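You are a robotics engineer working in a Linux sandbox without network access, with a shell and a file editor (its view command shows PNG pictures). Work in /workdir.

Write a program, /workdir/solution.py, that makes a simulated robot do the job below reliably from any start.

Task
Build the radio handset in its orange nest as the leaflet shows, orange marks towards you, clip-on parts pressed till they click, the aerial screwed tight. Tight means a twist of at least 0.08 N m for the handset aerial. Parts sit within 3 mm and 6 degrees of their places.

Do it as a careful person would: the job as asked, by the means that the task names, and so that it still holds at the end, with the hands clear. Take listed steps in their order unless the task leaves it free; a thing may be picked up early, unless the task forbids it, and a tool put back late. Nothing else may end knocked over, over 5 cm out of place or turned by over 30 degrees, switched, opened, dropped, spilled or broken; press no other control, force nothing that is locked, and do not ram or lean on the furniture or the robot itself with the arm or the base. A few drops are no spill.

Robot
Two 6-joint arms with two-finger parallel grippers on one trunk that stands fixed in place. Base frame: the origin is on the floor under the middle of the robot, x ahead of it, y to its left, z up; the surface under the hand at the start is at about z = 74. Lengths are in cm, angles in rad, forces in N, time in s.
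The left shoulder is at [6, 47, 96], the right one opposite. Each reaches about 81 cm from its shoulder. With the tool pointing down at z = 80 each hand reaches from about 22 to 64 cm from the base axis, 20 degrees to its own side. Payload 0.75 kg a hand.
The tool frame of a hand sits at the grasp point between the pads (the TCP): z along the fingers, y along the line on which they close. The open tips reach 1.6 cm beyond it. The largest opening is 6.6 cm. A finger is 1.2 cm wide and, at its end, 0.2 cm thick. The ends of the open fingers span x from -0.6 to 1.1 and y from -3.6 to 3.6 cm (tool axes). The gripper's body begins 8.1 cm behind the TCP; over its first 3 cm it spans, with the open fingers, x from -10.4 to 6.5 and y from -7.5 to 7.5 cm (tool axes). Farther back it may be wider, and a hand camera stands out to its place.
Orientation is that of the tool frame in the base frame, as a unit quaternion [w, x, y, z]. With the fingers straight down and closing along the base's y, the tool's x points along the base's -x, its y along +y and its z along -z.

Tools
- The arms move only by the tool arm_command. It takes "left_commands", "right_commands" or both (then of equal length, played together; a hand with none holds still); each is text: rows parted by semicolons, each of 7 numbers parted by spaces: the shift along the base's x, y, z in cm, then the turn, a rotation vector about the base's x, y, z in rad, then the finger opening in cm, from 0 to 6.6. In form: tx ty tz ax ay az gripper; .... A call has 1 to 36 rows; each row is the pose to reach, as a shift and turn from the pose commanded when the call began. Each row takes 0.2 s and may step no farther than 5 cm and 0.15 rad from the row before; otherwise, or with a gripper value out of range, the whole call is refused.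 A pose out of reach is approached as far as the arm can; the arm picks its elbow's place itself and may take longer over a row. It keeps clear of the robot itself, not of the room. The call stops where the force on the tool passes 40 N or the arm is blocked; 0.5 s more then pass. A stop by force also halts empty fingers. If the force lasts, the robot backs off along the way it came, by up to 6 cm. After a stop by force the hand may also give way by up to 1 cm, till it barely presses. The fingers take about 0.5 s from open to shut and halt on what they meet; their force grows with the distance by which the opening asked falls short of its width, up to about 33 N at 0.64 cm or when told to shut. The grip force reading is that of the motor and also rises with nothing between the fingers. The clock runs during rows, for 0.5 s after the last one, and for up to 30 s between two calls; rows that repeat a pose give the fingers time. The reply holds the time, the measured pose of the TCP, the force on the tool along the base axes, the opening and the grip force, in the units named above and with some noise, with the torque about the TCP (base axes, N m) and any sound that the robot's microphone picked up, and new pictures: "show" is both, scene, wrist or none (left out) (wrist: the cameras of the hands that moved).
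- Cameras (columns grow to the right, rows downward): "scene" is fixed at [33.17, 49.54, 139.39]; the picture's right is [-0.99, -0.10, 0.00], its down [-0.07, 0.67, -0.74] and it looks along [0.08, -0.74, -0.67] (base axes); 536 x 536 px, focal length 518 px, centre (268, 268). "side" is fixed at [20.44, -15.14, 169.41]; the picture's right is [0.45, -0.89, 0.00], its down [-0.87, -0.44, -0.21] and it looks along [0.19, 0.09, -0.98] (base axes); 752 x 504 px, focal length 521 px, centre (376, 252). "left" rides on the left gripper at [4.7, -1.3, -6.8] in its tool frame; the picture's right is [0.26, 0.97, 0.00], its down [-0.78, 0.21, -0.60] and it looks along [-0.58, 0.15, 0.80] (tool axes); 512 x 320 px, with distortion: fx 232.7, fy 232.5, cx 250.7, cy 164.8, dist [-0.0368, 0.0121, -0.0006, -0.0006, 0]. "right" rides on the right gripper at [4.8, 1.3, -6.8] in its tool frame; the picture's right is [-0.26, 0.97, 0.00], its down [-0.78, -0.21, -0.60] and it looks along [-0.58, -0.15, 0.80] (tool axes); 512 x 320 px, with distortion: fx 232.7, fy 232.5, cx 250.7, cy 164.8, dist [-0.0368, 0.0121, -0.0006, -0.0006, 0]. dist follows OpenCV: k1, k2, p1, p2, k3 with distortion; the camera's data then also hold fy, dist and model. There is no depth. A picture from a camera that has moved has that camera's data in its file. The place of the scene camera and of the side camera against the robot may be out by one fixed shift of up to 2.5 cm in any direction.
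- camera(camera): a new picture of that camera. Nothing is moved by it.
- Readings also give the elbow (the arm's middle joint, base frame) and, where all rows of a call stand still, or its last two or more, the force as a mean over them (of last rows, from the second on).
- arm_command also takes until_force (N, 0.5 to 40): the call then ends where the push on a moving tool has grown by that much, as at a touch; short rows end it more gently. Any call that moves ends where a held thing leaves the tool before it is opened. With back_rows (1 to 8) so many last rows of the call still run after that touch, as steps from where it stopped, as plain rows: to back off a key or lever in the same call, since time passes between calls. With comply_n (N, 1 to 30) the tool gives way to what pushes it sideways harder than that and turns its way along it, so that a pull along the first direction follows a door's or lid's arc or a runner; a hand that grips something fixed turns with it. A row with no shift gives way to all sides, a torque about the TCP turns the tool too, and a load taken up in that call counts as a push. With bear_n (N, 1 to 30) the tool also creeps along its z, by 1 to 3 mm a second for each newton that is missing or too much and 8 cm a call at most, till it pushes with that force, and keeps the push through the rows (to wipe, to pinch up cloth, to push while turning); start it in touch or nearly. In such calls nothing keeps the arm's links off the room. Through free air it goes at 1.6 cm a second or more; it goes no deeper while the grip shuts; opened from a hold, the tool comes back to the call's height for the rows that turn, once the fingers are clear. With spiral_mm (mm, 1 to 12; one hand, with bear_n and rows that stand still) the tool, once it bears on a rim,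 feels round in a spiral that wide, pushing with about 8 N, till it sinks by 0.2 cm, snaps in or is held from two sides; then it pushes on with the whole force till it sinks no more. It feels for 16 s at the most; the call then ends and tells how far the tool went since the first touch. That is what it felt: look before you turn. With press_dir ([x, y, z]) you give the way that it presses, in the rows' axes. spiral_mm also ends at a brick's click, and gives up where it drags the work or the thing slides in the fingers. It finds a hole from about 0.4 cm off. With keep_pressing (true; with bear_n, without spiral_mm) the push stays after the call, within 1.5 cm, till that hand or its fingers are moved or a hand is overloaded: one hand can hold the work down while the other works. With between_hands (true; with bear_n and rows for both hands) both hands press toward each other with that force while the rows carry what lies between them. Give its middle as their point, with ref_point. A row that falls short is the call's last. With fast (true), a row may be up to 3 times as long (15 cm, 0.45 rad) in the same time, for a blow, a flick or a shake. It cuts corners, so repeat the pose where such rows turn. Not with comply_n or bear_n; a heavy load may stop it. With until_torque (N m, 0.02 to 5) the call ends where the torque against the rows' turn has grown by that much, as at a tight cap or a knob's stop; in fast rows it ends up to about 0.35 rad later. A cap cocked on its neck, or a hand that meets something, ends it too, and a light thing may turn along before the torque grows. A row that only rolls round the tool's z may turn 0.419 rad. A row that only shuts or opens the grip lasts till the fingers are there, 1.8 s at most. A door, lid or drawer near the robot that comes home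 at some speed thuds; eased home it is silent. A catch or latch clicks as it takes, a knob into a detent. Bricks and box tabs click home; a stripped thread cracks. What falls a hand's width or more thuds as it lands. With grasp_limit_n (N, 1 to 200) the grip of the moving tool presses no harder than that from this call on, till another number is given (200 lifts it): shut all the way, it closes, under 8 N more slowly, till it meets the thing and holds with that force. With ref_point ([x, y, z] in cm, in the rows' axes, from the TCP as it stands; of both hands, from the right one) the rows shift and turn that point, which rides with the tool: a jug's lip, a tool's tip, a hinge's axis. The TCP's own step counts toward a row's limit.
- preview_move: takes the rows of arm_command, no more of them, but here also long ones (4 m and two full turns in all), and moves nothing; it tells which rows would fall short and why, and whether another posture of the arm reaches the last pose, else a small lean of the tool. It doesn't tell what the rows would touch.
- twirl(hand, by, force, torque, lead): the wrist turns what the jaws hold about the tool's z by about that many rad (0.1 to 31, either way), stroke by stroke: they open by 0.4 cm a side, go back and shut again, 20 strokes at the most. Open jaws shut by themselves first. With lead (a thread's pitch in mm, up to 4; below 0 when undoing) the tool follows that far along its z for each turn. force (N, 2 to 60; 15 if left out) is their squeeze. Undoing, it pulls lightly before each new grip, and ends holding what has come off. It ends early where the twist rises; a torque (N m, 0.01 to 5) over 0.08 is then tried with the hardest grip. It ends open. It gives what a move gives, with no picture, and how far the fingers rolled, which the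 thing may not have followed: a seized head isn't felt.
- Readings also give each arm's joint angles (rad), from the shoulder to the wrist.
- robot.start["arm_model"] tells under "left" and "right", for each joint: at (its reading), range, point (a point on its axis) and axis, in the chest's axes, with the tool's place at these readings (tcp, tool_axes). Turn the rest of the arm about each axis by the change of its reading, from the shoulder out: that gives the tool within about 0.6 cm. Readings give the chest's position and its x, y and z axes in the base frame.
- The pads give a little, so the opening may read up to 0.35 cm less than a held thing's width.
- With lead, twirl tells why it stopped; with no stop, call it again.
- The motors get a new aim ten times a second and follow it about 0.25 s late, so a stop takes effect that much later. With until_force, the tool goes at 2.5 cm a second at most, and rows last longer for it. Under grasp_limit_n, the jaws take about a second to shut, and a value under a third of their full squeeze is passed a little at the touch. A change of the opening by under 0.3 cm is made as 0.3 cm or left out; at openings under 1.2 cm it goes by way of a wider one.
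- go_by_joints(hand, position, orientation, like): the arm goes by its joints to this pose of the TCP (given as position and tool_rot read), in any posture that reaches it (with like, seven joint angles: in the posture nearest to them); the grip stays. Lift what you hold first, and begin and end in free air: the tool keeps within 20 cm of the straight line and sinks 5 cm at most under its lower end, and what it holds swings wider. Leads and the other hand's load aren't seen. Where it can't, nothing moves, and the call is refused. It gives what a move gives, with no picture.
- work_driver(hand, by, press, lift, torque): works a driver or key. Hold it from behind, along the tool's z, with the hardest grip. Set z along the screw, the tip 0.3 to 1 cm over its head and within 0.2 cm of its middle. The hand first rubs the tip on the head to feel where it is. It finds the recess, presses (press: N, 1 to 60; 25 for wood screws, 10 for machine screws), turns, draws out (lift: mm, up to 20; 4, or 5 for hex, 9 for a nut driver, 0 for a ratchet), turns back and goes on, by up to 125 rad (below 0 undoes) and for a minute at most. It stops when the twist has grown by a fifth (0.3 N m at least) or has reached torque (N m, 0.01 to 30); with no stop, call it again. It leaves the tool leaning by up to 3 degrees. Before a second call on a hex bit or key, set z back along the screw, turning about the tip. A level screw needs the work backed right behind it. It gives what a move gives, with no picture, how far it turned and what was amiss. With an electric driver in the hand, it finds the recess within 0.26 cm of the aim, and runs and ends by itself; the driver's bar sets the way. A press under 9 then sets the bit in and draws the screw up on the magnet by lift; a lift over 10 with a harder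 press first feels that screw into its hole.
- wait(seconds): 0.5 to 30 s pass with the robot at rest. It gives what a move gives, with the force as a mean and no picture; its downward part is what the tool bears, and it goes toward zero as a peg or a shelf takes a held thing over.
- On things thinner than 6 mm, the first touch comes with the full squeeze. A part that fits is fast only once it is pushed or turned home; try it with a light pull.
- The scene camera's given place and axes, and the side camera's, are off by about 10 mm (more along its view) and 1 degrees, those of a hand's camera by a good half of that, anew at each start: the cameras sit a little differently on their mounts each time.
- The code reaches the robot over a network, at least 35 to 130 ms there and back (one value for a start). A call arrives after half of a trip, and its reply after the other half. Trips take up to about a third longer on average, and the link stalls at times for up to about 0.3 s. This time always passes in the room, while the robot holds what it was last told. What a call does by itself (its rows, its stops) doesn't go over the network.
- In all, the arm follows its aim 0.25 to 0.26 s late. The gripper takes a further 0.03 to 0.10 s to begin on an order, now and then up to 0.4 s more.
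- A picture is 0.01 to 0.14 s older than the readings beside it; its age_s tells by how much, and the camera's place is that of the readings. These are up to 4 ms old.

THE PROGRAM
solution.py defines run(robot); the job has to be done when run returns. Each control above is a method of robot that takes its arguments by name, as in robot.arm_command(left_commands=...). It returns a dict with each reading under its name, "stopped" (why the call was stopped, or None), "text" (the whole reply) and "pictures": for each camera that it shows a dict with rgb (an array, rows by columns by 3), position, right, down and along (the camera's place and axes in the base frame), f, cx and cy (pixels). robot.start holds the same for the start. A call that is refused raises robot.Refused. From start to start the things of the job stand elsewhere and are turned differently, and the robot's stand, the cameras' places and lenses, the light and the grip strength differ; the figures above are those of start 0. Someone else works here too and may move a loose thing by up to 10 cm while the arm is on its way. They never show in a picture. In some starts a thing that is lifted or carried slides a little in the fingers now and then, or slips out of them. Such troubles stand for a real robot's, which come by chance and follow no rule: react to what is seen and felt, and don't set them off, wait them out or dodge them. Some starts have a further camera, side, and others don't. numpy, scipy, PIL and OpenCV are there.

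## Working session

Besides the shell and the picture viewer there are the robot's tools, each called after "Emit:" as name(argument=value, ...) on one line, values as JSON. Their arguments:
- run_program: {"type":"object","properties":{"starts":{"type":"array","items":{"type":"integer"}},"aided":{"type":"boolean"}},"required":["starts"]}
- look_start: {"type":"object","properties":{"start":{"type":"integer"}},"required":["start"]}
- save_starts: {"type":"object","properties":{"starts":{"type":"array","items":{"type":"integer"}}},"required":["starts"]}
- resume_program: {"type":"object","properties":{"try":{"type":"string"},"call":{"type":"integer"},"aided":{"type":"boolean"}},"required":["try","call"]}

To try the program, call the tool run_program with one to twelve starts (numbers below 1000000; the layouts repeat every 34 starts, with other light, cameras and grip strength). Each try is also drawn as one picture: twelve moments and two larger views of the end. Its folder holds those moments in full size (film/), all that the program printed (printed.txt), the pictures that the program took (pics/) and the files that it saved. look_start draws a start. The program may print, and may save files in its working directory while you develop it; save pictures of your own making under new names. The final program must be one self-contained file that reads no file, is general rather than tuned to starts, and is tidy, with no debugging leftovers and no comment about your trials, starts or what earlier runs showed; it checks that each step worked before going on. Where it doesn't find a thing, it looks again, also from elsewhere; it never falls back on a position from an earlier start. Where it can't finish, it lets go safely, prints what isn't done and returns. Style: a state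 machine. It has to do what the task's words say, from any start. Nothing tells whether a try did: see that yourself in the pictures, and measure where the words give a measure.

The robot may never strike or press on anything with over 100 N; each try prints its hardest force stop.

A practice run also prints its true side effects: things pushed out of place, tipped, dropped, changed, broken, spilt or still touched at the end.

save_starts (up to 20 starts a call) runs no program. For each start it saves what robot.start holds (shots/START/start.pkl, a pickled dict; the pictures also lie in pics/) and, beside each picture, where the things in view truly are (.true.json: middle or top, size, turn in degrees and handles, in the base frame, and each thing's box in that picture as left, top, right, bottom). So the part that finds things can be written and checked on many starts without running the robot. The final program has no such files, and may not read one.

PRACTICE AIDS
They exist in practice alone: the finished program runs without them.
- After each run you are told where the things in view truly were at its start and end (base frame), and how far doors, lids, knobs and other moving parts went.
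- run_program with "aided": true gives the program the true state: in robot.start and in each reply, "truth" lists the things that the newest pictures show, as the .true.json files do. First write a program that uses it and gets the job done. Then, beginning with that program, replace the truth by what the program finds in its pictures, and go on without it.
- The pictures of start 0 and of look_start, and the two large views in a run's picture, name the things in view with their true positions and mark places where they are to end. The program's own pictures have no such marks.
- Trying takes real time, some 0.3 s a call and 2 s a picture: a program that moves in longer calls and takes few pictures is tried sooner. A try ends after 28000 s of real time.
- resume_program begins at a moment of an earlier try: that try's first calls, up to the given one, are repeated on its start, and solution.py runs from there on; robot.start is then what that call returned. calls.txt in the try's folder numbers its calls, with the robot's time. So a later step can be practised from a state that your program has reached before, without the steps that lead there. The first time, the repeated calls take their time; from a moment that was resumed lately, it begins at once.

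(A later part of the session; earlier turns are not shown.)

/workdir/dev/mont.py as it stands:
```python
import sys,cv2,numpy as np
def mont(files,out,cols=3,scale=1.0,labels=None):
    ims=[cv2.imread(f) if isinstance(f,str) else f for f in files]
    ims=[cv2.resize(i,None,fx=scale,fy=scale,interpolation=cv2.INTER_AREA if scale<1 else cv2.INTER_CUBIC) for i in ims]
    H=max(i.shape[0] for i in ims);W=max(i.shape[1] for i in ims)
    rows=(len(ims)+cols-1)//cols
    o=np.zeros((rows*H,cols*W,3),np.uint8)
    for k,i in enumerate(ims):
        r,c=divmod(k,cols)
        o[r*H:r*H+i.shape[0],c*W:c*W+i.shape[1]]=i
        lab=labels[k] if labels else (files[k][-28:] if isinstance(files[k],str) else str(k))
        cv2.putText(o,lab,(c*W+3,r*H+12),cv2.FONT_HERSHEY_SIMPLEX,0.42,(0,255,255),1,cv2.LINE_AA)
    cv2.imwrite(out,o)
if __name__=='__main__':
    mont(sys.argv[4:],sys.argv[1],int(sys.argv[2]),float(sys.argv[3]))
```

View /workdir/tmp/m.png

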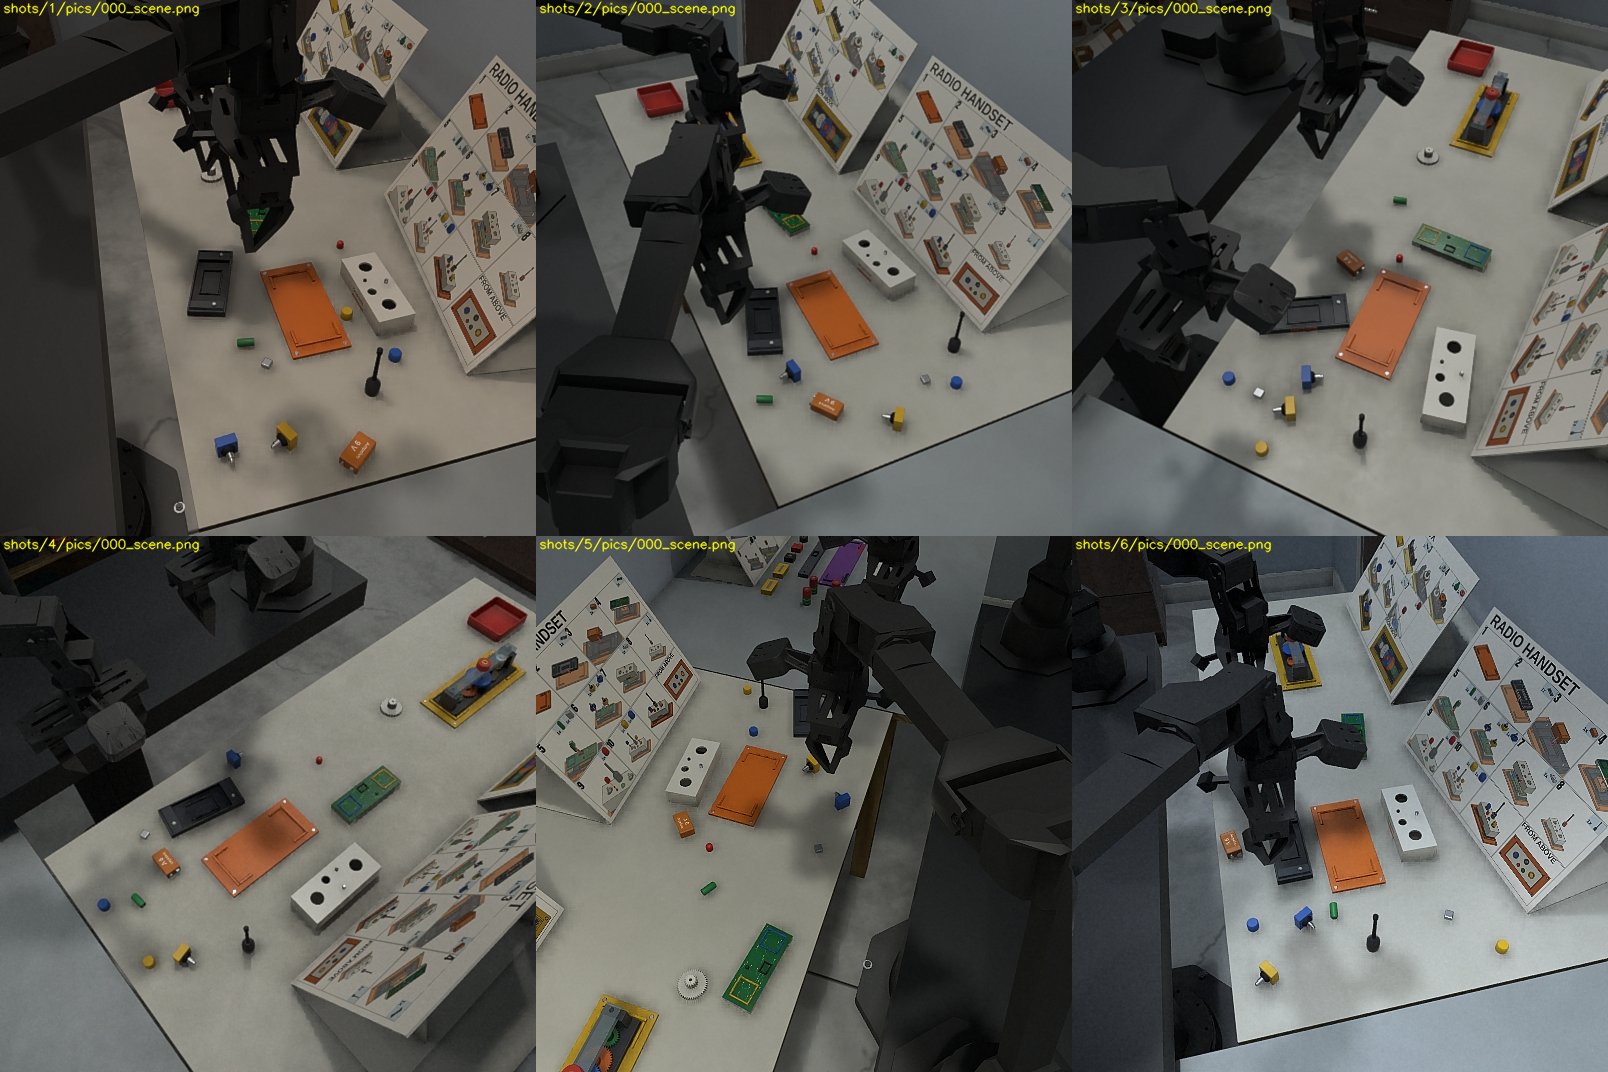

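View /workdir/tmp/m2.png

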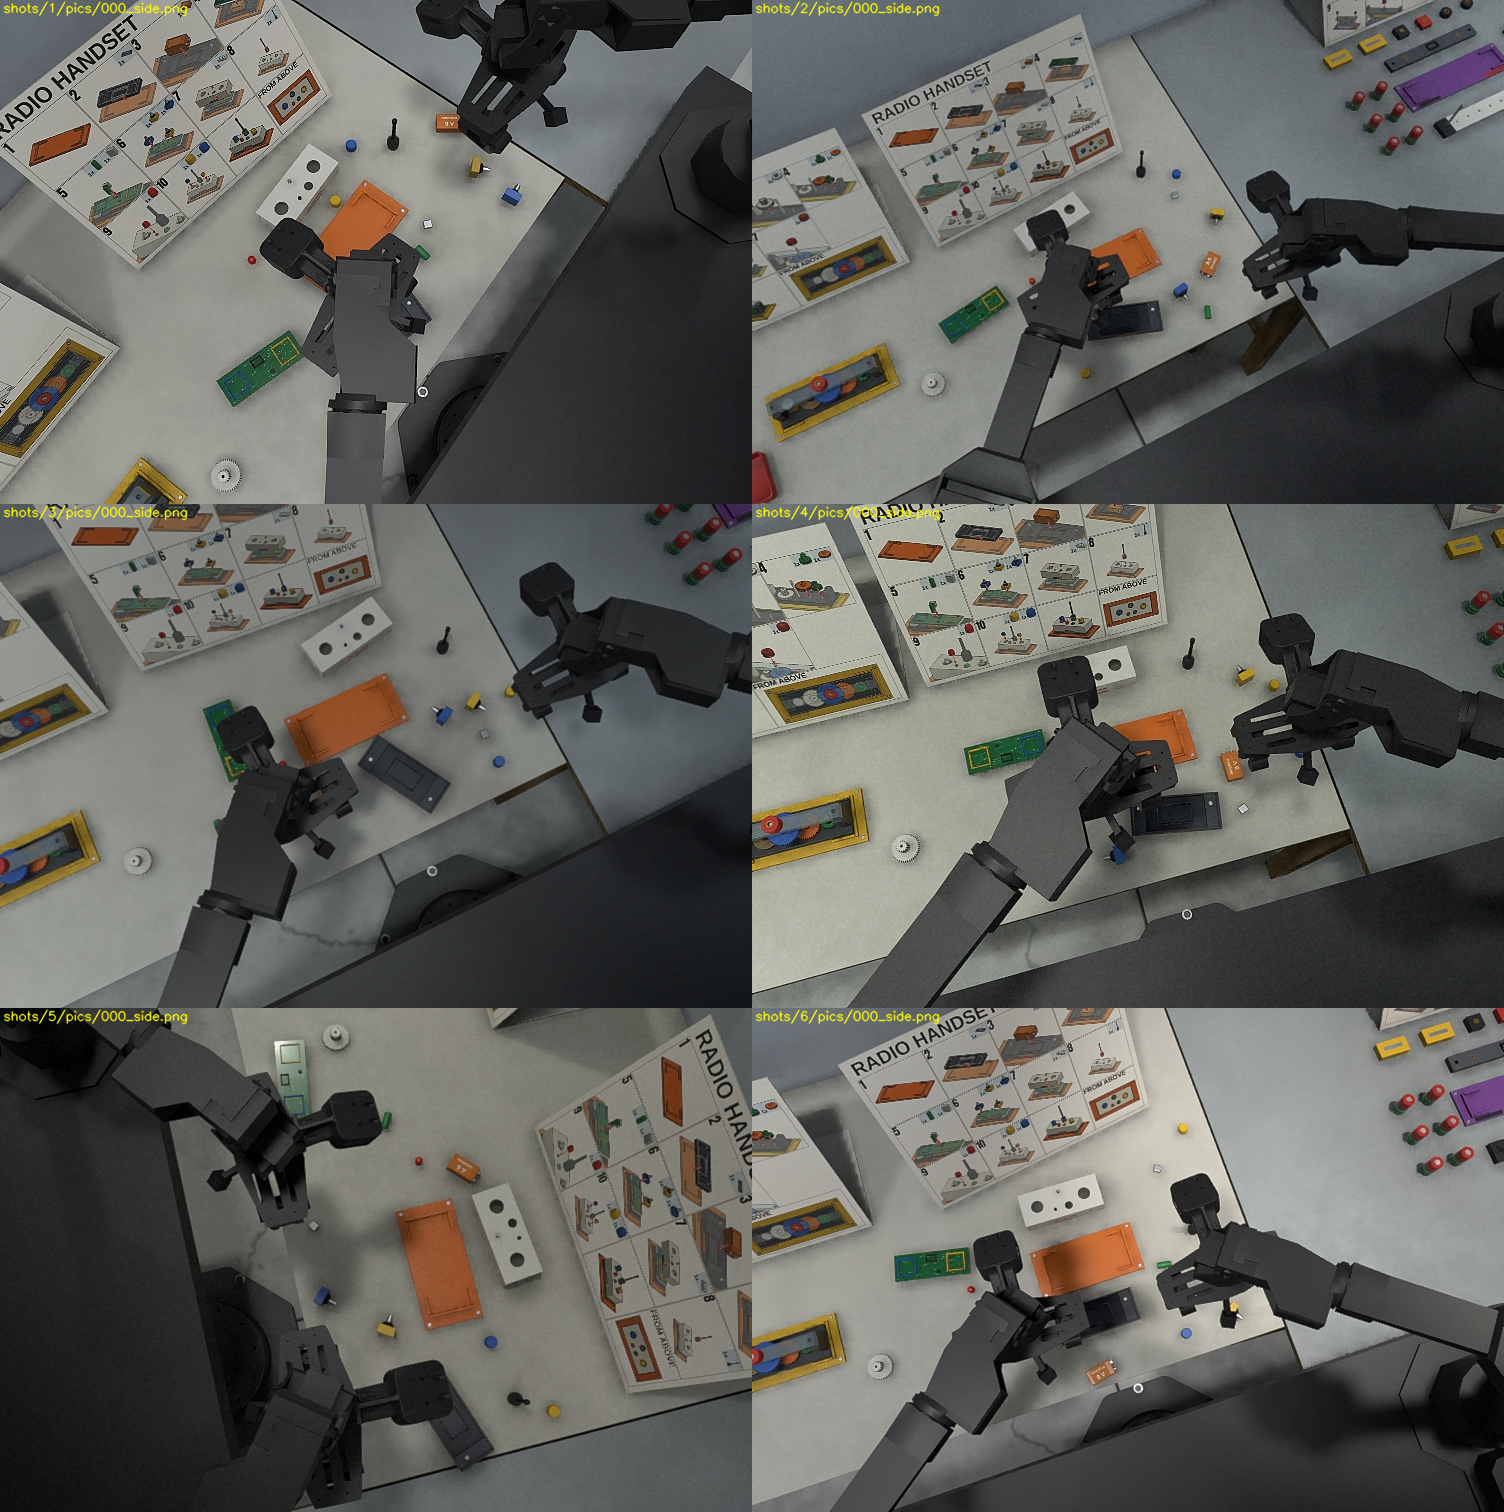

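```bash
cd /workdir; cat > dev/truth.py <<'E'
import json,glob,pickle,numpy as np
def truth(s):
    th={}
    for f in glob.glob(f'/workdir/shots/{s}/pics/*.true.json'):
        for t in json.load(open(f))['things']: th[t['name']]=t
    return th
E
python3 - <<'E'
import sys; sys.path.insert(0,'dev')
from truth import *
T=[truth(s) for s in range(34)]
names=sorted({n for t in T for n in t})
for n in names:
    L=[(s,t[n]) for s,t in enumerate(T) if n in t]
    C=np.array([t['centre'] for s,t in L])
    print(n,len(L),C.min(0),C.max(0),{tuple(t['size']) for s,t in L},{t['tilt'] for s,t in L})
    if 'handset' in n or 'board' in n: print('   yaw',[t['yaw'] for s,t in L])
for s in range(34):
    st=pickle.load(open(f'shots/{s}/start.pkl','rb'))
    p=st['pictures']
    print(s,p['side']['position'],p['side']['along'],p['side']['f'],p['side']['rgb'].shape,p['left']['f'],p['left']['cx'],p['left']['dist'],p['left']['rgb'].shape,T[s].get('handset leaflet',{}).get('centre'),T[s].get('handset leaflet',{}).get('yaw'),T[s].get('new white gear',{}).get('centre'))
E
```

```text
blue stick unit 34 [ 28.  -30.1  75.3] [64.  17.1 75.3] {(2.6, 2.6, 3.2)} {90}
blue thumb cap 34 [ 23.8 -35.   74.7] [63.3 22.4 74.7] {(1.8, 1.8, 1.4)} {0}
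circuit board 34 [33.8 -9.6 74.8] [58.  35.  74.8] {(12.8, 4.6, 1.6)} {0}
   yaw [-2.0, -108.0, -80.0, 177.0, 90.0, 81.0, -101.0, -4.0, -72.0, -137.0, -6.0, 6.0, -133.0, 177.0, -22.0, 26.0, 98.0, -11.0, -3.0, -82.0, -61.0, 34.0, -48.0, -100.0, 61.0, 172.0, -1.0, -156.0, 105.0, -55.0, -24.0, -136.0, 76.0, 120.0]
clear bridge 1 [47.2 52.  79.1] [47.2 52.  79.1] {(18.8, 2.2, 1.0)} {0}
green cell 3 [ 43.5 -77.   76.1] [ 49.7 -71.2  76.1] {(2.3, 2.3, 4.3)} {0}
green gear 10 [42.2 35.9 76.2] [47.2 55.9 76.2] {(2.5, 2.5, 2.0)} {0}
green power button 34 [ 25.1 -23.9  74.6] [62.8 34.3 74.6] {(1.2, 1.2, 2.5)} {90}
handset aerial 34 [ 46.2 -29.7  78.5] [66.9 -5.2 78.5] {(2.0, 2.0, 9.0)} {0}
   yaw [-104.0, -107.0, -59.0, -81.0, -73.0, -61.0, -97.0, -69.0, -70.0, -102.0, -92.0, -62.0, -119.0, -53.0, -102.0, -111.0, -116.0, -68.0, -56.0, -81.0, -120.0, -89.0, -57.0, -91.0, -105.0, -66.0, -117.0, -62.0, -90.0, -78.0, -87.0, -75.0, -92.0, -105.0]
handset case 34 [ 27.  -31.7  74.8] [59.8 27.9 74.8] {(14.0, 5.8, 1.6)} {0}
   yaw [110.0, -108.0, -109.0, 30.0, -101.0, 109.0, -89.0, -95.0, 115.0, -127.0, 105.0, 81.0, -175.0, -82.0, 2.0, 122.0, 60.0, 10.0, -91.0, -89.0, -96.0, 28.0, -87.0, -171.0, 73.0, -14.0, -143.0, 29.0, 95.0, -89.0, -13.0, -68.0, 72.0, -80.0]
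handset cover 34 [ 34.1 -37.5  76. ] [63.9 17.1 76. ] {(14.0, 5.8, 4.0)} {0}
   yaw [-82.0, -88.0, -80.0, -79.0, -89.0, 95.0, -91.0, -90.0, -84.0, -79.0, 85.0, -95.0, 84.0, -164.0, -92.0, -100.0, -105.0, -98.0, -106.0, -78.0, -70.0, -177.0, 68.0, -91.0, -93.0, -91.0, -90.0, -85.0, -11.0, -88.0, 95.0, 72.0, 10.0, -96.0]
handset leaflet 9 [ 69.1 -13.7  87.3] [76.8 -0.1 87.3] {(42.0, 19.3, 26.5)} {0}
   yaw [-98.0, -85.0, -100.0, -89.0, -91.0, -90.0, -91.0, -93.0, -87.0]
new white gear 32 [35.2 25.5 75.1] [45.2 45.5 75.1] {(4.2, 4.2, 2.2)} {0}
nine-volt battery 34 [ 27.7 -37.3  74.8] [64.  15.  74.8] {(4.8, 2.6, 1.7)} {0}
orange gear 4 [42.2 44.2 75.9] [47.2 59.2 75.9] {(4.0, 4.0, 1.4)} {0}
radio crystal 34 [ 26.9 -36.5  74.4] [59.3 12.1 74.4] {(1.3, 0.8, 1.4)} {90}
red lamp lens 34 [ 27.2 -21.1  74.7] [59.3 26.7 74.7] {(1.2, 1.2, 1.4)} {0}
red thumb nut 3 [42.2 52.  80.3] [47.2 62.  80.3] {(2.6, 2.6, 1.4)} {0}
yellow stick unit 34 [ 29.9 -38.7  75.3] [63.3 17.3 75.3] {(2.6, 2.6, 3.2)} {90}
yellow thumb cap 34 [ 26.5 -35.1  74.7] [64.6 20.6 74.7] {(1.8, 1.8, 1.4)} {0}
0 [ 20.44 -15.14 169.41] [ 0.1888  0.0946 -0.9774] 521.3 (504, 752, 3) 232.7 250.7 [-0.0368  0.0121 -0.0006 -0.0006  0.    ] (320, 512, 3) None None [40.2, 25.5, 75.1]
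1 [ 26.57  10.23 166.58] [ 0.1489 -0.2042 -0.9675] 612.3 (504, 752, 3) 232.7 250.7 [-0.0368  0.0121 -0.0006 -0.0006  0.    ] (320, 512, 3) [76.8, -6.6, 87.3] -98.0 [40.2, 30.5, 75.1]
2 [  5.26  25.61 197.53] [ 0.3441 -0.1743 -0.9226] 692.4 (504, 752, 3) 232.7 250.7 [-0.0368  0.0121 -0.0006 -0.0006  0.    ] (320, 512, 3) None None [45.2, 45.5, 75.1]
3 [ 30.05  13.26 169.88] [ 0.1733 -0.0823 -0.9814] 609.8 (504, 752, 3) 232.7 250.7 [-0.0368  0.0121 -0.0006 -0.0006  0.    ] (320, 512, 3) None None [45.2, 45.5, 75.1]
4 [ 14.26  15.37 169.49] [ 0.2923 -0.0796 -0.953 ] 623.1 (504, 752, 3) 232.7 250.7 [-0.0368  0.0121 -0.0006 -0.0006  0.    ] (320, 512, 3) None None [40.2, 45.5, 75.1]
5 [ 39.55  -8.65 173.14] [ 0.0359  0.1433 -0.989 ] 666.8 (504, 752, 3) 232.7 250.7 [-0.0368  0.0121 -0.0006 -0.0006  0.    ] (320, 512, 3) None None [45.2, 40.5, 75.1]
6 [ 24.09   2.95 175.38] [ 0.1846 -0.0619 -0.9809] 587.4 (504, 752, 3) 232.7 250.7 [-0.0368  0.0121 -0.0006 -0.0006  0.    ] (320, 512, 3) None None [40.2, 40.5, 75.1]
7 [ 13.39  20.01 165.75] [ 0.1939 -0.2066 -0.959 ] 491.6 (504, 752, 3) 232.7 250.7 [-0.0368  0.0121 -0.0006 -0.0006  0.    ] (320, 512, 3) None None [35.2, 35.5, 75.1]
8 [ 19.01  19.62 168.99] [ 0.2304 -0.1468 -0.962 ] 573.0 (504, 752, 3) 232.7 250.7 [-0.0368  0.0121 -0.0006 -0.0006  0.    ] (320, 512, 3) None None [40.2, 45.5, 75.1]
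9 [  3.5  -16.84 199.65] [ 0.2897  0.1869 -0.9387] 692.4 (504, 752, 3) 232.7 250.7 [-0.0368  0.0121 -0.0006 -0.0006  0.    ] (320, 512, 3) None None [40.2, 35.5, 75.1]
10 [ 21.34  22.14 164.11] [ 0.2503 -0.2805 -0.9266] 619.2 (504, 752, 3) 232.7 250.7 [-0.0368  0.0121 -0.0006 -0.0006  0.    ] (320, 512, 3) None None [45.2, 35.5, 75.1]
11 [ 24.9  -27.28 165.36] [ 0.139   0.2406 -0.9606] 517.1 (504, 752, 3) 232.7 250.7 [-0.0368  0.0121 -0.0006 -0.0006  0.    ] (320, 512, 3) [75.3, -0.9, 87.3] -85.0 [40.2, 30.5, 75.1]
12 [ 28.2    1.52 169.74] [ 0.1471 -0.124  -0.9813] 634.2 (504, 752, 3) 232.7 250.7 [-0.0368  0.0121 -0.0006 -0.0006  0.    ] (320, 512, 3) None None [40.2, 30.5, 75.1]
13 [ 20.89 -10.05 172.54] [ 0.1389  0.166  -0.9763] 632.3 (504, 752, 3) 232.7 250.7 [-0.0368  0.0121 -0.0006 -0.0006  0.    ] (320, 512, 3) [72.6, -3.8, 87.3] -100.0 [35.2, 30.5, 75.1]
14 [ 62.41  13.67 164.01] [-0.295  -0.2298 -0.9275] 539.1 (504, 752, 3) 232.7 250.7 [-0.0368  0.0121 -0.0006 -0.0006  0.    ] (320, 512, 3) [72.7, -2.1, 87.3] -89.0 [40.2, 40.5, 75.1]
15 [ 12.13  -8.98 201.27] [ 0.2259 -0.0097 -0.9741] 692.4 (504, 752, 3) 232.7 250.7 [-0.0368  0.0121 -0.0006 -0.0006  0.    ] (320, 512, 3) None None [40.2, 30.5, 75.1]
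16 [ 25.33   8.75 171.45] [ 0.1185 -0.0833 -0.9894] 521.4 (504, 752, 3) 232.7 250.7 [-0.0368  0.0121 -0.0006 -0.0006  0.    ] (320, 512, 3) None None None
17 [  1.35  19.78 199.33] [ 0.2705 -0.1863 -0.9445] 692.4 (504, 752, 3) 232.7 250.7 [-0.0368  0.0121 -0.0006 -0.0006  0.    ] (320, 512, 3) [70.6, -0.2, 87.3] -91.0 [35.2, 30.5, 75.1]
18 [ 55.46  17.24 208.13] [-0.18   -0.2097 -0.9611] 692.4 (504, 752, 3) 232.7 250.7 [-0.0368  0.0121 -0.0006 -0.0006  0.    ] (320, 512, 3) None None [40.2, 35.5, 75.1]
19 [ 17.16  42.91 195.49] [ 0.1921 -0.35   -0.9168] 692.4 (504, 752, 3) 232.7 250.7 [-0.0368  0.0121 -0.0006 -0.0006  0.    ] (320, 512, 3) None None [40.2, 45.5, 75.1]
20 [ 21.92  22.23 169.49] [ 0.1825 -0.1697 -0.9685] 491.8 (504, 752, 3) 232.7 250.7 [-0.0368  0.0121 -0.0006 -0.0006  0.    ] (320, 512, 3) None None None
21 [ 43.68  -5.8  174.14] [-0.1502  0.0012 -0.9887] 570.1 (504, 752, 3) 232.7 250.7 [-0.0368  0.0121 -0.0006 -0.0006  0.    ] (320, 512, 3) [69.1, -0.1, 87.3] -90.0 [35.2, 35.5, 75.1]
22 [ 28.5    2.36 169.9 ] [ 0.1599  0.0339 -0.9866] 511.3 (504, 752, 3) 232.7 250.7 [-0.0368  0.0121 -0.0006 -0.0006  0.    ] (320, 512, 3) None None [45.2, 45.5, 75.1]
23 [ 29.26  32.48 167.9 ] [ 0.114  -0.3144 -0.9424] 633.1 (504, 752, 3) 232.7 250.7 [-0.0368  0.0121 -0.0006 -0.0006  0.    ] (320, 512, 3) None None [45.2, 40.5, 75.1]
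24 [ 1.7000e-01 -1.5970e+01  2.0411e+02] [ 0.2902  0.079  -0.9537] 692.4 (504, 752, 3) 232.7 250.7 [-0.0368  0.0121 -0.0006 -0.0006  0.    ] (320, 512, 3) [75.7, -0.4, 87.3] -91.0 [40.2, 30.5, 75.1]
25 [ -9.39  -0.31 202.48] [ 0.3373 -0.0597 -0.9395] 692.4 (504, 752, 3) 232.7 250.7 [-0.0368  0.0121 -0.0006 -0.0006  0.    ] (320, 512, 3) [72.9, -13.7, 87.3] -93.0 [35.2, 30.5, 75.1]
26 [ 33.12 -51.49 157.41] [ 0.0888  0.5956 -0.7984] 665.5 (504, 752, 3) 232.7 250.7 [-0.0368  0.0121 -0.0006 -0.0006  0.    ] (320, 512, 3) None None [40.2, 35.5, 75.1]
27 [ 15.8    4.42 208.6 ] [ 1.967e-01 -8.000e-04 -9.805e-01] 692.4 (504, 752, 3) 232.7 250.7 [-0.0368  0.0121 -0.0006 -0.0006  0.    ] (320, 512, 3) None None [45.2, 40.5, 75.1]
28 [ 20.57  -6.91 166.95] [ 0.2214 -0.0156 -0.9751] 542.1 (504, 752, 3) 232.7 250.7 [-0.0368  0.0121 -0.0006 -0.0006  0.    ] (320, 512, 3) [76.5, -6.9, 87.3] -87.0 [45.2, 30.5, 75.1]
29 [ 70.74  -8.82 164.5 ] [-0.3615 -0.0363 -0.9317] 543.2 (504, 752, 3) 232.7 250.7 [-0.0368  0.0121 -0.0006 -0.0006  0.    ] (320, 512, 3) None None [40.2, 25.5, 75.1]
30 [ 16.78  14.96 166.81] [ 0.2419 -0.0978 -0.9654] 528.4 (504, 752, 3) 232.7 250.7 [-0.0368  0.0121 -0.0006 -0.0006  0.    ] (320, 512, 3) None None [40.2, 45.5, 75.1]
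31 [ 40.74  15.03 207.78] [-0.0641 -0.1453 -0.9873] 692.4 (504, 752, 3) 232.7 250.7 [-0.0368  0.0121 -0.0006 -0.0006  0.    ] (320, 512, 3) None None [40.2, 35.5, 75.1]
32 [ 15.52 -30.46 170.88] [ 0.2821  0.1926 -0.9399] 538.8 (504, 752, 3) 232.7 250.7 [-0.0368  0.0121 -0.0006 -0.0006  0.    ] (320, 512, 3) None None [40.2, 25.5, 75.1]
33 [ 24.68  -9.67 170.72] [ 0.1167  0.0273 -0.9928] 550.8 (504, 752, 3) 232.7 250.7 [-0.0368  0.0121 -0.0006 -0.0006  0.    ] (320, 512, 3) None None [35.2, 30.5, 75.1]
```

Emit:
look_start(start=1)

```text
t: 0.0
left_position: [35.03, 3.65, 97.21]
left_tool_rot: [-0.007, 0.003, 1.0, 0.01]
left_wrist_force: [0.5, -0.3, 0.5]
left_ft_torque: [0.0, -0.02, -0.04]
left_width: 6.6
left_gripper_force: 0.1
left_joint angles: [0.981, 0.641, 0.0, 0.908, 0.002, 1.618, 0.976]
left_elbow: [18.61, 28.08, 116.5]
right_position: [35.33, -22.28, 104.97]
right_tool_rot: [-0.008, -0.001, 1.0, -0.007]
right_wrist_force: [0.7, -0.4, 0.1]
right_ft_torque: [0.01, -0.06, 0.0]
right_width: 6.6
right_gripper_force: 0.0
right_joint angles: [0.7, 0.096, 0.0, 1.489, 0.0, 1.58, 0.696]
right_elbow: [12.68, -41.29, 125.29]
chest position: [-0.01, 0.0, 95.99]
chest axes: [[1.0, 0.0004, 0.0], [-0.0004, 1.0, 0.0], [0.0, 0.0, 1.0]]
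pictures: runs/003_start1/pics/000_scene.png, runs/003_start1/pics/000_right.png, runs/003_start1/pics/000_left.png, runs/003_start1/pics/000_side.png
```

```bash
cd /workdir; cat > solution.py <<'E'
import numpy as np, os, sys, time
from scipy.spatial.transform import Rotation as Rot
DOWN=np.diag([-1.,1,-1])
def Rq(q): return Rot.from_quat([q[1],q[2],q[3],q[0]]).as_matrix()
def rv(v): return Rot.from_rotvec(v).as_matrix()
class A:
    def __init__(s,robot): s.r=robot; s.last=robot.start
    def pose(s,h): return np.array(s.last[h+'_position']),Rq(s.last[h+'_tool_rot'])
    def move(s,h,p,R,g=6.6,**k):
        p0,R0=s.pose(h)
        d=np.array(p)-p0; w=Rot.from_matrix(R@R0.T).as_rotvec()
        n=int(max(1,np.ceil(np.linalg.norm(d)/3),np.ceil(np.linalg.norm(w)/0.12)))
        rows=';'.join(' '.join('%.4f'%x for x in [*(d*i/n),*(w*i/n),g]) for i in range(1,n+1))
        s.last=s.r.arm_command(**{h+'_commands':rows},**k)
        print(h,np.round(p,1),s.last[h+'_position'],s.last['stopped'])
def run(robot):
    print(os.getcwd(),os.listdir('.'),os.path.exists('/workdir/dev'),os.cpu_count(),[m for m in dir(robot) if not m.startswith('_')])
    a=A(robot)
    print(robot.start.keys())
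    c=np.array([76.8,-6.6,87.3]); yaw=np.radians(-8)
    Rz=rv([0,0,yaw])
    n=Rz@np.array([-0.81,0,0.59]); up=Rz@np.array([0.59,0,0.81]); left=Rz@np.array([0,1.,0])
    a.move('left',[35,30,100],DOWN)
    h='right'
    R=Rz@rv([0,-0.45,0])@DOWN
    for v in (7,-1,-9):
        for u in ((14,5,-5,-14) if v!=-1 else (-14,-5,5,14)):
            tgt=c+u*left+v*up
            al=R@np.array([-0.58,-0.15,0.8]); dn=R@np.array([-0.78,-0.21,-0.6])
            cam=tgt-(al-0.2*dn)*13.5
            p=cam-R@np.array([4.8,1.3,-6.8])
            a.move(h,p,R,show='wrist')
    print(a.last['text'])
    print(a.last['pictures'].keys())
E
```

```text
(no output)
```

Emit:
run_program(starts=[1], aided=true)

```text
start 1: the program ran to its end; ended at 14 s after 13 calls; force stops 0; side effects: none; picture: runs/004_start1/film.png
truly, at the start (base frame, cm): handset case middle [34.2, 0.8, 74.8], turned -108.0 degrees; nine-volt battery middle [45.4, -33.3, 74.8], turned -144.0 degrees; circuit board middle [45.5, 15.8, 74.8], turned -108.0 degrees; radio crystal middle [38.5, -17.0, 74.4], turned 138.0 degrees; green power button middle [36.5, -12.7, 74.6], turned 180.0 degrees; blue stick unit middle [30.4, -29.2, 75.3], turned -85.0 degrees; yellow stick unit middle [37.0, -29.4, 75.3], turned -155.0 degrees; handset cover middle [58.0, -9.1, 76.0], turned -88.0 degrees; handset aerial middle [51.0, -24.9, 78.5], turned -107.0 degrees; red lamp lens middle [57.2, 3.9, 74.7], turned -132.0 degrees; blue thumb cap middle [56.2, -20.5, 74.7], turned 14.0 degrees; yellow thumb cap middle [52.5, -11.4, 74.7], turned -165.0 degrees; new white gear middle [40.2, 30.5, 75.1], turned -90.0 degrees; green gear middle [47.2, 40.9, 76.2], turned -90.0 degrees; handset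 leaflet middle [76.8, -6.6, 87.3], turned -98.0 degrees
truly, at the end (base frame, cm): handset case middle [34.2, 0.8, 74.8], turned -108.0 degrees; nine-volt battery middle [45.4, -33.3, 74.8], turned -144.0 degrees; circuit board middle [45.5, 15.8, 74.8], turned -108.0 degrees; radio crystal middle [38.5, -17.0, 74.4], turned 138.0 degrees; green power button middle [36.5, -12.7, 74.6], turned 180.0 degrees; blue stick unit middle [30.4, -29.2, 75.3], turned -85.0 degrees; yellow stick unit middle [37.0, -29.4, 75.3], turned -155.0 degrees; handset cover middle [58.0, -9.1, 76.0], turned -88.0 degrees; handset aerial middle [51.0, -24.9, 78.5], turned -107.0 degrees; red lamp lens middle [57.2, 3.9, 74.7], turned -132.0 degrees; blue thumb cap middle [56.2, -20.5, 74.7], turned 14.0 degrees; yellow thumb cap middle [52.5, -11.4, 74.7], turned -165.0 degrees; handset leaflet middle [76.8, -6.6, 87.3], turned -98.0 degrees; new white gear middle [40.2, 30.5, 75.1], turned -90.0 degrees; red thumb nut middle [47.2, 47.0, 80.3], turned -90.0 degrees; green gear middle [47.2, 40.9, 76.2], turned -90.0 degrees
/workdir/runs/004_start1 ['.link', 'solution.py', 'printed.txt', 'pics'] True 2 ['Refused', 'start']
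dict_keys(['stopped', 'text', 't', 'left_position', 'left_tool_rot', 'left_wrist_force', 'left_ft_torque', 'left_width', 'left_gripper_force', 'left_joint angles', 'left_elbow', 'right_position', 'right_tool_rot', 'right_wrist_force', 'right_ft_torque', 'right_width', 'right_gripper_force', 'right_joint angles', 'right_elbow', 'chest position', 'chest axes', 'truth', 'pictures', 'arm_model'])
left [ 35  30 100] [35.23, 29.68, 100.54] None
right [79.6  7.3 97.6] [50.72, -12.29, 102.1] None
right [78.4 -1.6 97.6] [50.73, -12.29, 102.11] None
right [ 77.  -11.5  97.6] [50.82, -12.24, 101.93] None
right [ 75.7 -20.4  97.6] [51.27, -12.28, 101.74] None
right [ 71.  -19.8  91.1] [54.76, -13.9, 99.69] None
right [ 72.3 -10.9  91.1] [54.91, -13.84, 99.53] None
right [73.7 -1.  91.1] [55.0, -13.76, 99.42] None
right [74.9  8.  91.1] [55.09, -13.69, 99.31] None
right [70.3  8.6 84.7] [55.13, -13.67, 99.26] None
right [69.  -0.3 84.7] [55.27, -13.64, 99.04] None
right [ 67.6 -10.2  84.7] [56.19, -13.41, 97.56] None
right [ 66.4 -19.1  84.7] [66.14, -19.37, 84.3] None
t: 14.1
left_position: [35.08, 29.77, 100.52]
left_tool_rot: [-0.002, 0.0, 1.0, -0.003]
left_wrist_force: [6.8, -3.6, 1.2]
left_ft_torque: [0.08, 0.03, 0.01]
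left_width: 6.6
left_gripper_force: 0.0
left_joint angles: [0.531, -0.052, 0.0, 1.817, 0.009, 1.377, 0.527]
left_elbow: [9.79, 44.82, 126.29]
right_position: [66.14, -19.37, 84.3]
right_tool_rot: [0.217, 0.069, 0.974, -0.012]
right_wrist_force: [-18.2, -10.6, 0.6]
right_ft_torque: [-0.02, 0.17, 0.01]
right_width: 6.6
right_gripper_force: 0.1
right_joint angles: [0.506, 1.08, 0.0, 0.574, -0.281, 1.141, 0.721]
right_elbow: [31.61, -32.8, 104.9]
right joints allow a turn about the tool's z of: [2.269, -3.665]
chest position: [-0.01, 0.0, 95.99]
chest axes: [[1.0, 0.0, 0.0], [0.0, 1.0, 0.0], [0.0, 0.0, 1.0]]
dict_keys(['right'])
```

```bash
cd /workdir; ls runs/004_start1 runs/004_start1/pics | head -50; cat runs/004_start1/calls.txt | head -5
cat > dev/kin.py <<'E'
import numpy as np,pickle
from scipy.spatial.transform import Rotation as Rot
def rv(v): return Rot.from_rotvec(v).as_matrix()
def zero_model(m):
    q=np.array(m['at']);P=np.array(m['point'],float);A=np.array(m['axis'],float)
    tcp=np.array(m['tcp'],float);T=np.array(m['tool_axes'],float).T
    for j in range(6,-1,-1):
        if not A[j].any(): continue
        R=rv(-q[j]*A[j]/np.linalg.norm(A[j]))
        for k in range(j+1,7):
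            P[k]=P[j]+R@(P[k]-P[j]);A[k]=R@A[k]
        tcp=P[j]+R@(tcp-P[j]);T=R@T
    return P,A,tcp,T
if __name__=='__main__':
    np.set_printoptions(precision=3,suppress=True)
    for s in (0,5):
        st=pickle.load(open(f'/workdir/shots/{s}/start.pkl','rb'))
        for h in ('left','right'):
            print(h);[print(x) for x in zero_model(st['arm_model'][h])]
E
python3 dev/kin.py
```

```text
runs/004_start1:
calls.txt
film
film.png
pics
printed.txt
solution.py

runs/004_start1/pics:
000_left.json
000_left.png
000_right.json
000_right.png
000_scene.json
000_scene.png
000_side.json
000_side.png
002_right.json
002_right.png
003_right.json
003_right.png
005_right.json
005_right.png
006_right.json
006_right.png
007_right.json
007_right.png
008_right.json
008_right.png
009_right.json
009_right.png
010_right.json
010_right.png
011_right.json
011_right.png
013_right.json
013_right.png
014_right.json
014_right.png
015_right.json
015_right.png
1 2.4 s arm_command
2 4.5 s arm_command
3 5.2 s arm_command
4 6.0 s arm_command
5 6.8 s arm_command
left
[[ 6.    47.    -4.81 ]
 [ 6.    47.     0.   ]
 [ 6.    47.     0.   ]
 [11.955 46.998 29.999]
 [11.96  46.996 50.   ]
 [11.957 47.002 59.998]
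 [11.959 47.    70.471]]
[[ 0.  0. -1.]
 [ 0.  1.  0.]
 [ 0.  0.  0.]
 [ 0.  1. -0.]
 [-0. -0. -1.]
 [-0.  1. -0.]
 [-0.  0. -1.]]
[11.955 46.998 79.973]
[[ 1.     0.001 -0.001]
 [-0.001  1.    -0.   ]
 [ 0.001  0.     1.   ]]
right
[[  6.    -47.     -4.8  ]
 [  6.    -47.      0.   ]
 [  6.    -47.      0.   ]
 [ 11.957 -47.003  29.998]
 [ 11.958 -47.003  50.   ]
 [ 11.95  -47.005  59.992]
 [ 11.954 -47.004  70.474]]
[[ 0.  0.  1.]
 [ 0.  1.  0.]
 [ 0.  0.  0.]
 [ 0.  1.  0.]
 [-0. -0.  1.]
 [-0.  1.  0.]
 [-0. -0.  1.]]
[ 11.936 -47.005  79.966]
[[ 1.    -0.001 -0.001]
 [ 0.001  1.    -0.   ]
 [ 0.001  0.     1.   ]]
left
[[ 6.    47.    -4.8  ]
 [ 6.    47.     0.   ]
 [ 6.    47.     0.   ]
 [11.949 47.    29.995]
 [11.941 46.998 49.998]
 [11.946 47.001 60.004]
 [11.945 46.999 70.476]]
[[ 0.  0. -1.]
 [ 0.  1.  0.]
 [ 0.  0.  0.]
 [ 0.  1.  0.]
 [ 0. -0. -1.]
 [ 0.  1.  0.]
 [ 0. -0. -1.]]
[11.937 47.003 79.977]
[[ 1.     0.001 -0.001]
 [-0.001  1.     0.   ]
 [ 0.001 -0.     1.   ]]
right
[[  6.    -47.     -4.81 ]
 [  6.    -47.     -0.   ]
 [  6.    -47.     -0.   ]
 [ 11.956 -46.994  30.003]
 [ 11.957 -47.     50.007]
 [ 11.958 -47.003  60.001]
 [ 11.955 -46.999  70.474]]
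[[ 0.  0.  1.]
 [-0.  1.  0.]
 [ 0.  0.  0.]
 [-0.  1.  0.]
 [-0.  0.  1.]
 [ 0.  1. -0.]
 [-0.  0.  1.]]
[ 11.95  -47.001  79.976]
[[ 1.    -0.001 -0.001]
 [ 0.001  1.     0.   ]
 [ 0.001 -0.     1.   ]]
```

View /workdir/runs/004_start1/film.png

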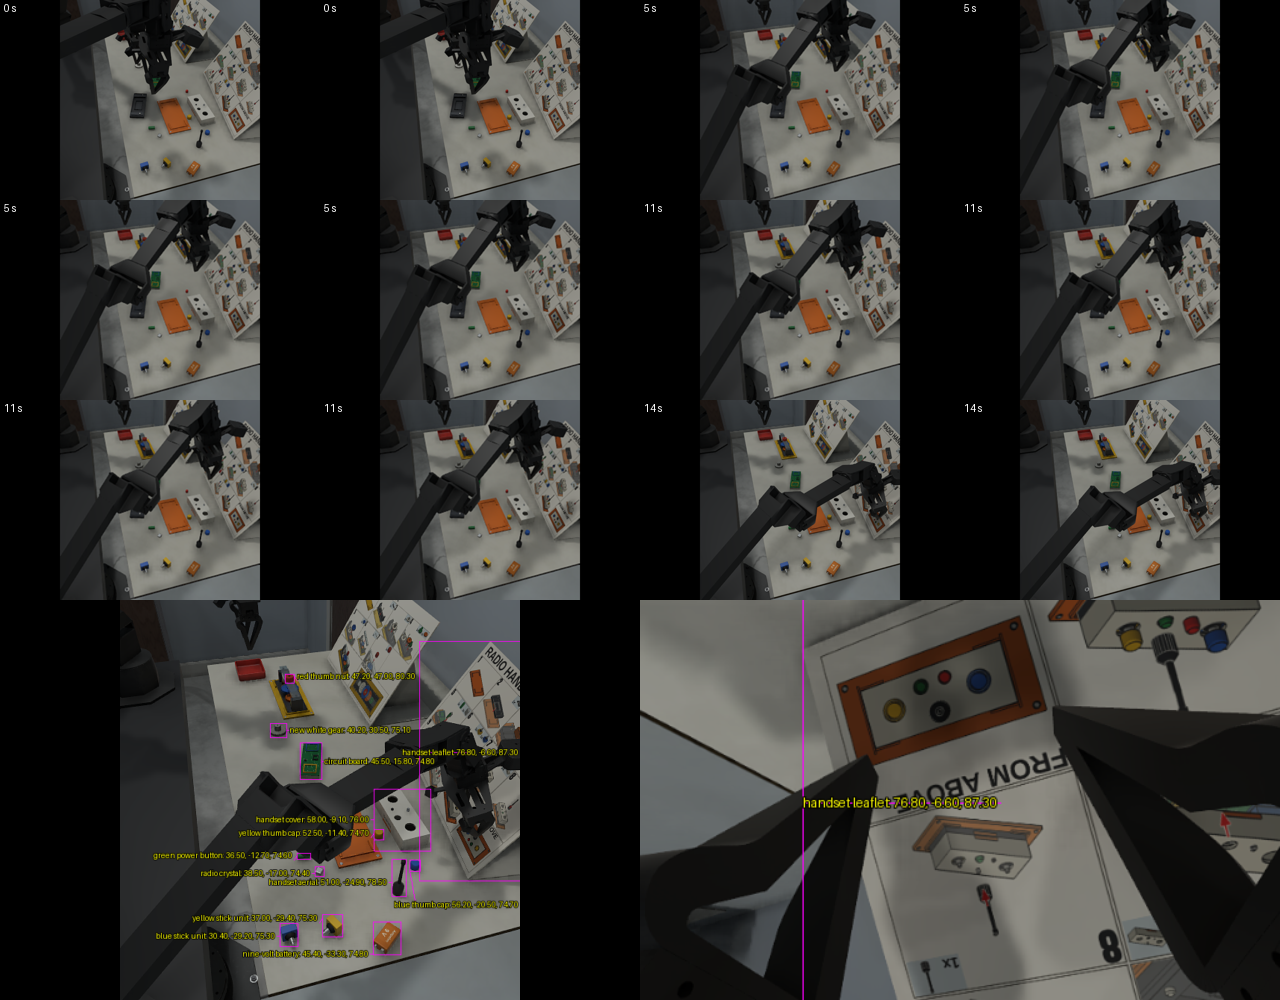

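```bash
cd /workdir; cat > dev/base0.py <<'E'
import numpy as np
from scipy.spatial.transform import Rotation as Rot
DOWN=np.diag([-1.,1,-1])
def Rq(q): return Rot.from_quat([q[1],q[2],q[3],q[0]]).as_matrix()
def qR(R):
    q=Rot.from_matrix(R).as_quat(); return [float(q[3]),float(q[0]),float(q[1]),float(q[2])]
def rv(v): return Rot.from_rotvec(v).as_matrix()
def Rz(a): return rv([0,0,a])
def Ry(a): return rv([0,a,0])
def Rx(a): return rv([a,0,0])
SH={'left':np.array([6,47,96.]),'right':np.array([6,-47,96.])}
L1,L2,L3,A0=30.585,30.0,19.97,0.196
def ik(h,p,R):
    W=p-L3*R[:,2]-SH[h]; d=np.linalg.norm(W)
    if d>60.4: return None,d
    psi=np.arctan2(W[1],W[0]); r=np.hypot(W[0],W[1])
    bend=np.arccos(np.clip((d*d-L1*L1-L2*L2)/(2*L1*L2),-1,1))
    al=np.arctan2(r,W[2])-np.arctan2(L2*np.sin(bend),L1+L2*np.cos(bend))
    q1=al-A0;q3=al+bend-q1
    M=(Rz(psi)@Ry(q1+q3)).T@R
    q5=np.arccos(np.clip(M[2,2],-1,1));q4=np.arctan2(M[1,2],M[0,2]);q6=np.arctan2(M[2,1],-M[2,0])
    s=-1 if h=='left' else 1
    return np.array([s*psi,q1,0,q3,s*q4,q5,s*q6]),d
CAMP={'left':np.array([4.7,-1.3,-6.8]),'right':np.array([4.8,1.3,-6.8])}
def _o(M):
    U,_,V=np.linalg.svd(M);return U@V
CAMR={'left':_o(np.array([[.26,.97,0],[-.78,.21,-.6],[-.58,.15,.8]]).T),'right':_o(np.array([[-.26,.97,0],[-.78,-.21,-.6],[-.58,-.15,.8]]).T)}
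class A:
    def __init__(s,robot): s.r=robot; s.last=robot.start
    def pose(s,h): return np.array(s.last[h+'_position']),Rq(s.last[h+'_tool_rot'])
    def move(s,h,p,R,g=6.6,step=3,**k):
        p0,R0=s.pose(h)
        d=np.array(p)-p0; w=Rot.from_matrix(R@R0.T).as_rotvec()
        n=int(max(1,np.ceil(np.linalg.norm(d)/step),np.ceil(np.linalg.norm(w)/0.12)))
        rows=';'.join(' '.join('%.4f'%x for x in [*(d*i/n),*(w*i/n),g]) for i in range(1,n+1))
        s.last=s.r.arm_command(**{h+'_commands':rows},**k)
        print(h,np.round(p,1),s.last[h+'_position'],s.last['stopped'])
def view_pose(h,tgt,n,dist,cur=None,off=0.0,zmin=78):
    best=None
    for roll in np.radians(np.arange(0,360,10)):
        z=-n/np.linalg.norm(n); x=np.cross(z,[0.01,0.02,1]);x/=np.linalg.norm(x);y=np.cross(z,x)
        Rc=np.c_[x,y,z]@Rz(roll)@Rx(-off)
        R=Rc@CAMR[h].T; p=tgt-z*dist-R@CAMP[h]
        q,d=ik(h,p,R)
        if q is None or d>59 or abs(q[6])>2.9 or abs(q[4])>2.6 or q[5]>2.1: continue
        pts=p+np.array([[x_,y_,-8.1] for x_ in(-10.4,6.5) for y_ in(-7.5,7.5)]+[[0,3.6,1.6],[0,-3.6,1.6]])@R.T
        if pts[:,2].min()<zmin: continue
        c=d*0.1+(0 if cur is None else np.abs(q-cur).sum())
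        if best is None or c<best[0]: best=(c,p,R,q,pts)
    return best
E
cat > solution.py <<'E'
import sys; sys.path.insert(0,'/workdir/dev')
from base0 import *
def run(robot):
    a=A(robot)
    c=np.array([69.1,-0.1,87.3]); yaw=0
    n=np.array([-0.81,0,0.59]); up=np.array([0.59,0,0.81]); left=np.array([0,1.,0])
    for h,us in (('right',(-5,-15)),('left',(5,15))):
        o='left' if h=='right' else 'right'
        p,R=a.pose(o); a.move(o,[25,30 if o=='left' else -30,105],DOWN)
        for u,v in [(us[0],7),(us[1],7),(us[1],-2),(us[0],-2),(us[0],-11),(us[1],-11)]:
            tgt=c+u*left+v*up+n*0.3
            b=view_pose(h,tgt,n,15,np.array(a.last[h+'_joint angles']),off=0.1,zmin=83)
            if b is None: print('none',u,v); continue
            print('clear',((b[4]-c)@n).min(),b[3].round(2))
            a.last=robot.go_by_joints(hand=h,position=b[1].tolist(),orientation=qR(b[2]),like=b[3].tolist())
            print(a.last[h+'_position'],b[1])
            robot.camera(camera=h)
        a.last=robot.go_by_joints(hand=h,position=[30,-25 if h=='right' else 25,105],orientation=qR(DOWN))
E
```

```text
(no output)
```

Emit:
run_program(starts=[21], aided=true)

```text
start 21: the program ran to its end; ended at 20 s after 20 calls; force stops 0; side effects: none; picture: runs/005_start21/film.png
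truly, at the start (base frame, cm): handset case middle [28.1, -2.7, 74.8], turned 28.0 degrees; nine-volt battery middle [47.3, -23.2, 74.8], turned 122.0 degrees; circuit board middle [46.3, 24.1, 74.8], turned 34.0 degrees; radio crystal middle [48.6, 0.2, 74.4], turned 150.0 degrees; green power button middle [36.4, 18.4, 74.6], turned -3.0 degrees; blue stick unit middle [50.3, -14.1, 75.3], turned -8.0 degrees; yellow stick unit middle [37.5, -31.6, 75.3], turned -149.0 degrees; handset cover middle [48.2, 11.7, 76.0], turned -177.0 degrees; handset aerial middle [54.0, -22.7, 78.5], turned -89.0 degrees; red lamp lens middle [36.1, -20.0, 74.7], turned 121.0 degrees; blue thumb cap middle [62.5, -24.5, 74.7], turned 137.0 degrees; yellow thumb cap middle [29.6, -20.1, 74.7], turned 112.0 degrees; handset leaflet middle [69.1, -0.1, 87.3], turned -90.0 degrees; new white gear middle [35.2, 35.5, 75.1], turned -90.0 degrees
truly, at the end (base frame, cm): handset case middle [28.1, -2.7, 74.8], turned 28.0 degrees; nine-volt battery middle [47.3, -23.2, 74.8], turned 122.0 degrees; circuit board middle [46.3, 24.1, 74.8], turned 34.0 degrees; radio crystal middle [48.6, 0.2, 74.4], turned 150.0 degrees; green power button middle [36.4, 18.4, 74.6], turned -3.0 degrees; blue stick unit middle [50.3, -14.1, 75.3], turned -8.0 degrees; yellow stick unit middle [37.5, -31.6, 75.3], turned -149.0 degrees; handset cover middle [48.2, 11.7, 76.0], turned -177.0 degrees; handset aerial middle [54.0, -22.7, 78.5], turned -89.0 degrees; red lamp lens middle [36.1, -20.0, 74.7], turned 121.0 degrees; blue thumb cap middle [62.5, -24.5, 74.7], turned 137.0 degrees; yellow thumb cap middle [29.6, -20.1, 74.7], turned 112.0 degrees; new white gear middle [35.2, 35.5, 75.1],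 turned -90.0 degrees; green gear middle [42.2, 45.9, 76.2], turned -90.0 degrees; red thumb nut middle [42.2, 52.0, 80.3], turned -90.0 degrees; clear bridge middle [42.2, 52.0, 79.1], turned -90.0 degrees
left [ 25  30 105] [25.12, 29.72, 105.83] None
clear 5.079305895486282 [0.57 0.9  0.   0.76 0.14 0.46 1.49]
[67.2, -5.85, 95.13] [67.63420361 -5.86310783 97.02561405]
clear 5.079305895486296 [0.41 0.71 0.   1.06 0.47 0.49 0.93]
[67.8, -16.1, 94.29] [ 67.71236922 -15.85436894  97.13292617]
clear 5.079305895486293 [0.46 0.67 0.   1.29 0.36 0.46 0.73]
[62.17, -15.95, 87.4] [ 62.55014578 -15.76908977  90.04580585]
clear 5.079305895486289 [0.62 0.8  0.   1.14 0.18 0.26 1.31]
[61.73, -6.06, 88.18] [62.40236922 -5.85436894 89.84292617]
none -5 -11
none -15 -11
right [ 25 -30 105] [25.07, -29.93, 105.19] None
clear 5.129206084690341 [0.58 0.89 0.   0.79 0.12 0.41 1.55]
[67.05, 5.54, 95.02] [67.55793319  5.57797056 97.00548041]
clear 5.129206084690343 [0.41 0.7  0.   1.09 0.5  0.45 0.95]
[67.73, 15.82, 94.2] [67.62794177 15.58114879 97.10159389]
clear 5.129206084690338 [0.46 0.67 0.   1.31 0.41 0.42 0.73]
[62.14, 15.62, 87.41] [62.45363825 15.52594846 89.99788905]
clear 5.129206084690344 [0.62 0.83 0.   1.06 0.14 0.38 1.25]
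[61.62, 5.64, 88.18] [62.3872117   5.56363067 89.90669329]
none 5 -11
none 15 -11
```

```bash
cd /workdir; cat > dev/leaf.py <<'E'
import sys,glob,json,cv2,numpy as np
run=sys.argv[1]
c=np.array([69.1,-0.1,87.3]);n=np.array([-0.81,0,0.59]); up=np.array([0.59,0,0.81]); left=np.array([0,1.,0])
outs=[]
for f in sorted(glob.glob(run+'/pics/*.png')):
    if '000_' in f: continue
    j=json.load(open(f[:-4]+'.json'));im=cv2.imread(f)
    C=np.array(j['position']);R=np.array([j['right'],j['down'],j['along']])
    ray=R[2]-0.1*R[1];t=((c-C)@n)/(ray@n);m=C+t*ray
    S=36
    u,v=np.meshgrid(np.arange(-400,400)/S,np.arange(-330,330)/S)
    P=m-u[...,None]*left-v[...,None]*up
    Q=(P-C)@R.T
    x=Q[...,0]/Q[...,2];y=Q[...,1]/Q[...,2];r2=x*x+y*y;k=1+j['dist'][0]*r2+j['dist'][1]*r2*r2
    o=cv2.remap(im,(x*k*j['f']+j['cx']).astype('f4'),(y*k*j['f']+j['cy']).astype('f4'),cv2.INTER_CUBIC)
    o=np.clip(o*1.6,0,255).astype('u1')
    cv2.imwrite('tmp/leaf_%d.png'%len(outs),o);outs.append(o)
print(len(outs))
E
python3 dev/leaf.py runs/005_start21; python3 dev/mont.py tmp/m.png 2 1 tmp/leaf_{5,4,6,7}.png;  python3 dev/mont.py tmp/m2.png 2 1 tmp/leaf_{0,1,3,2}.png
```

```text
8
```

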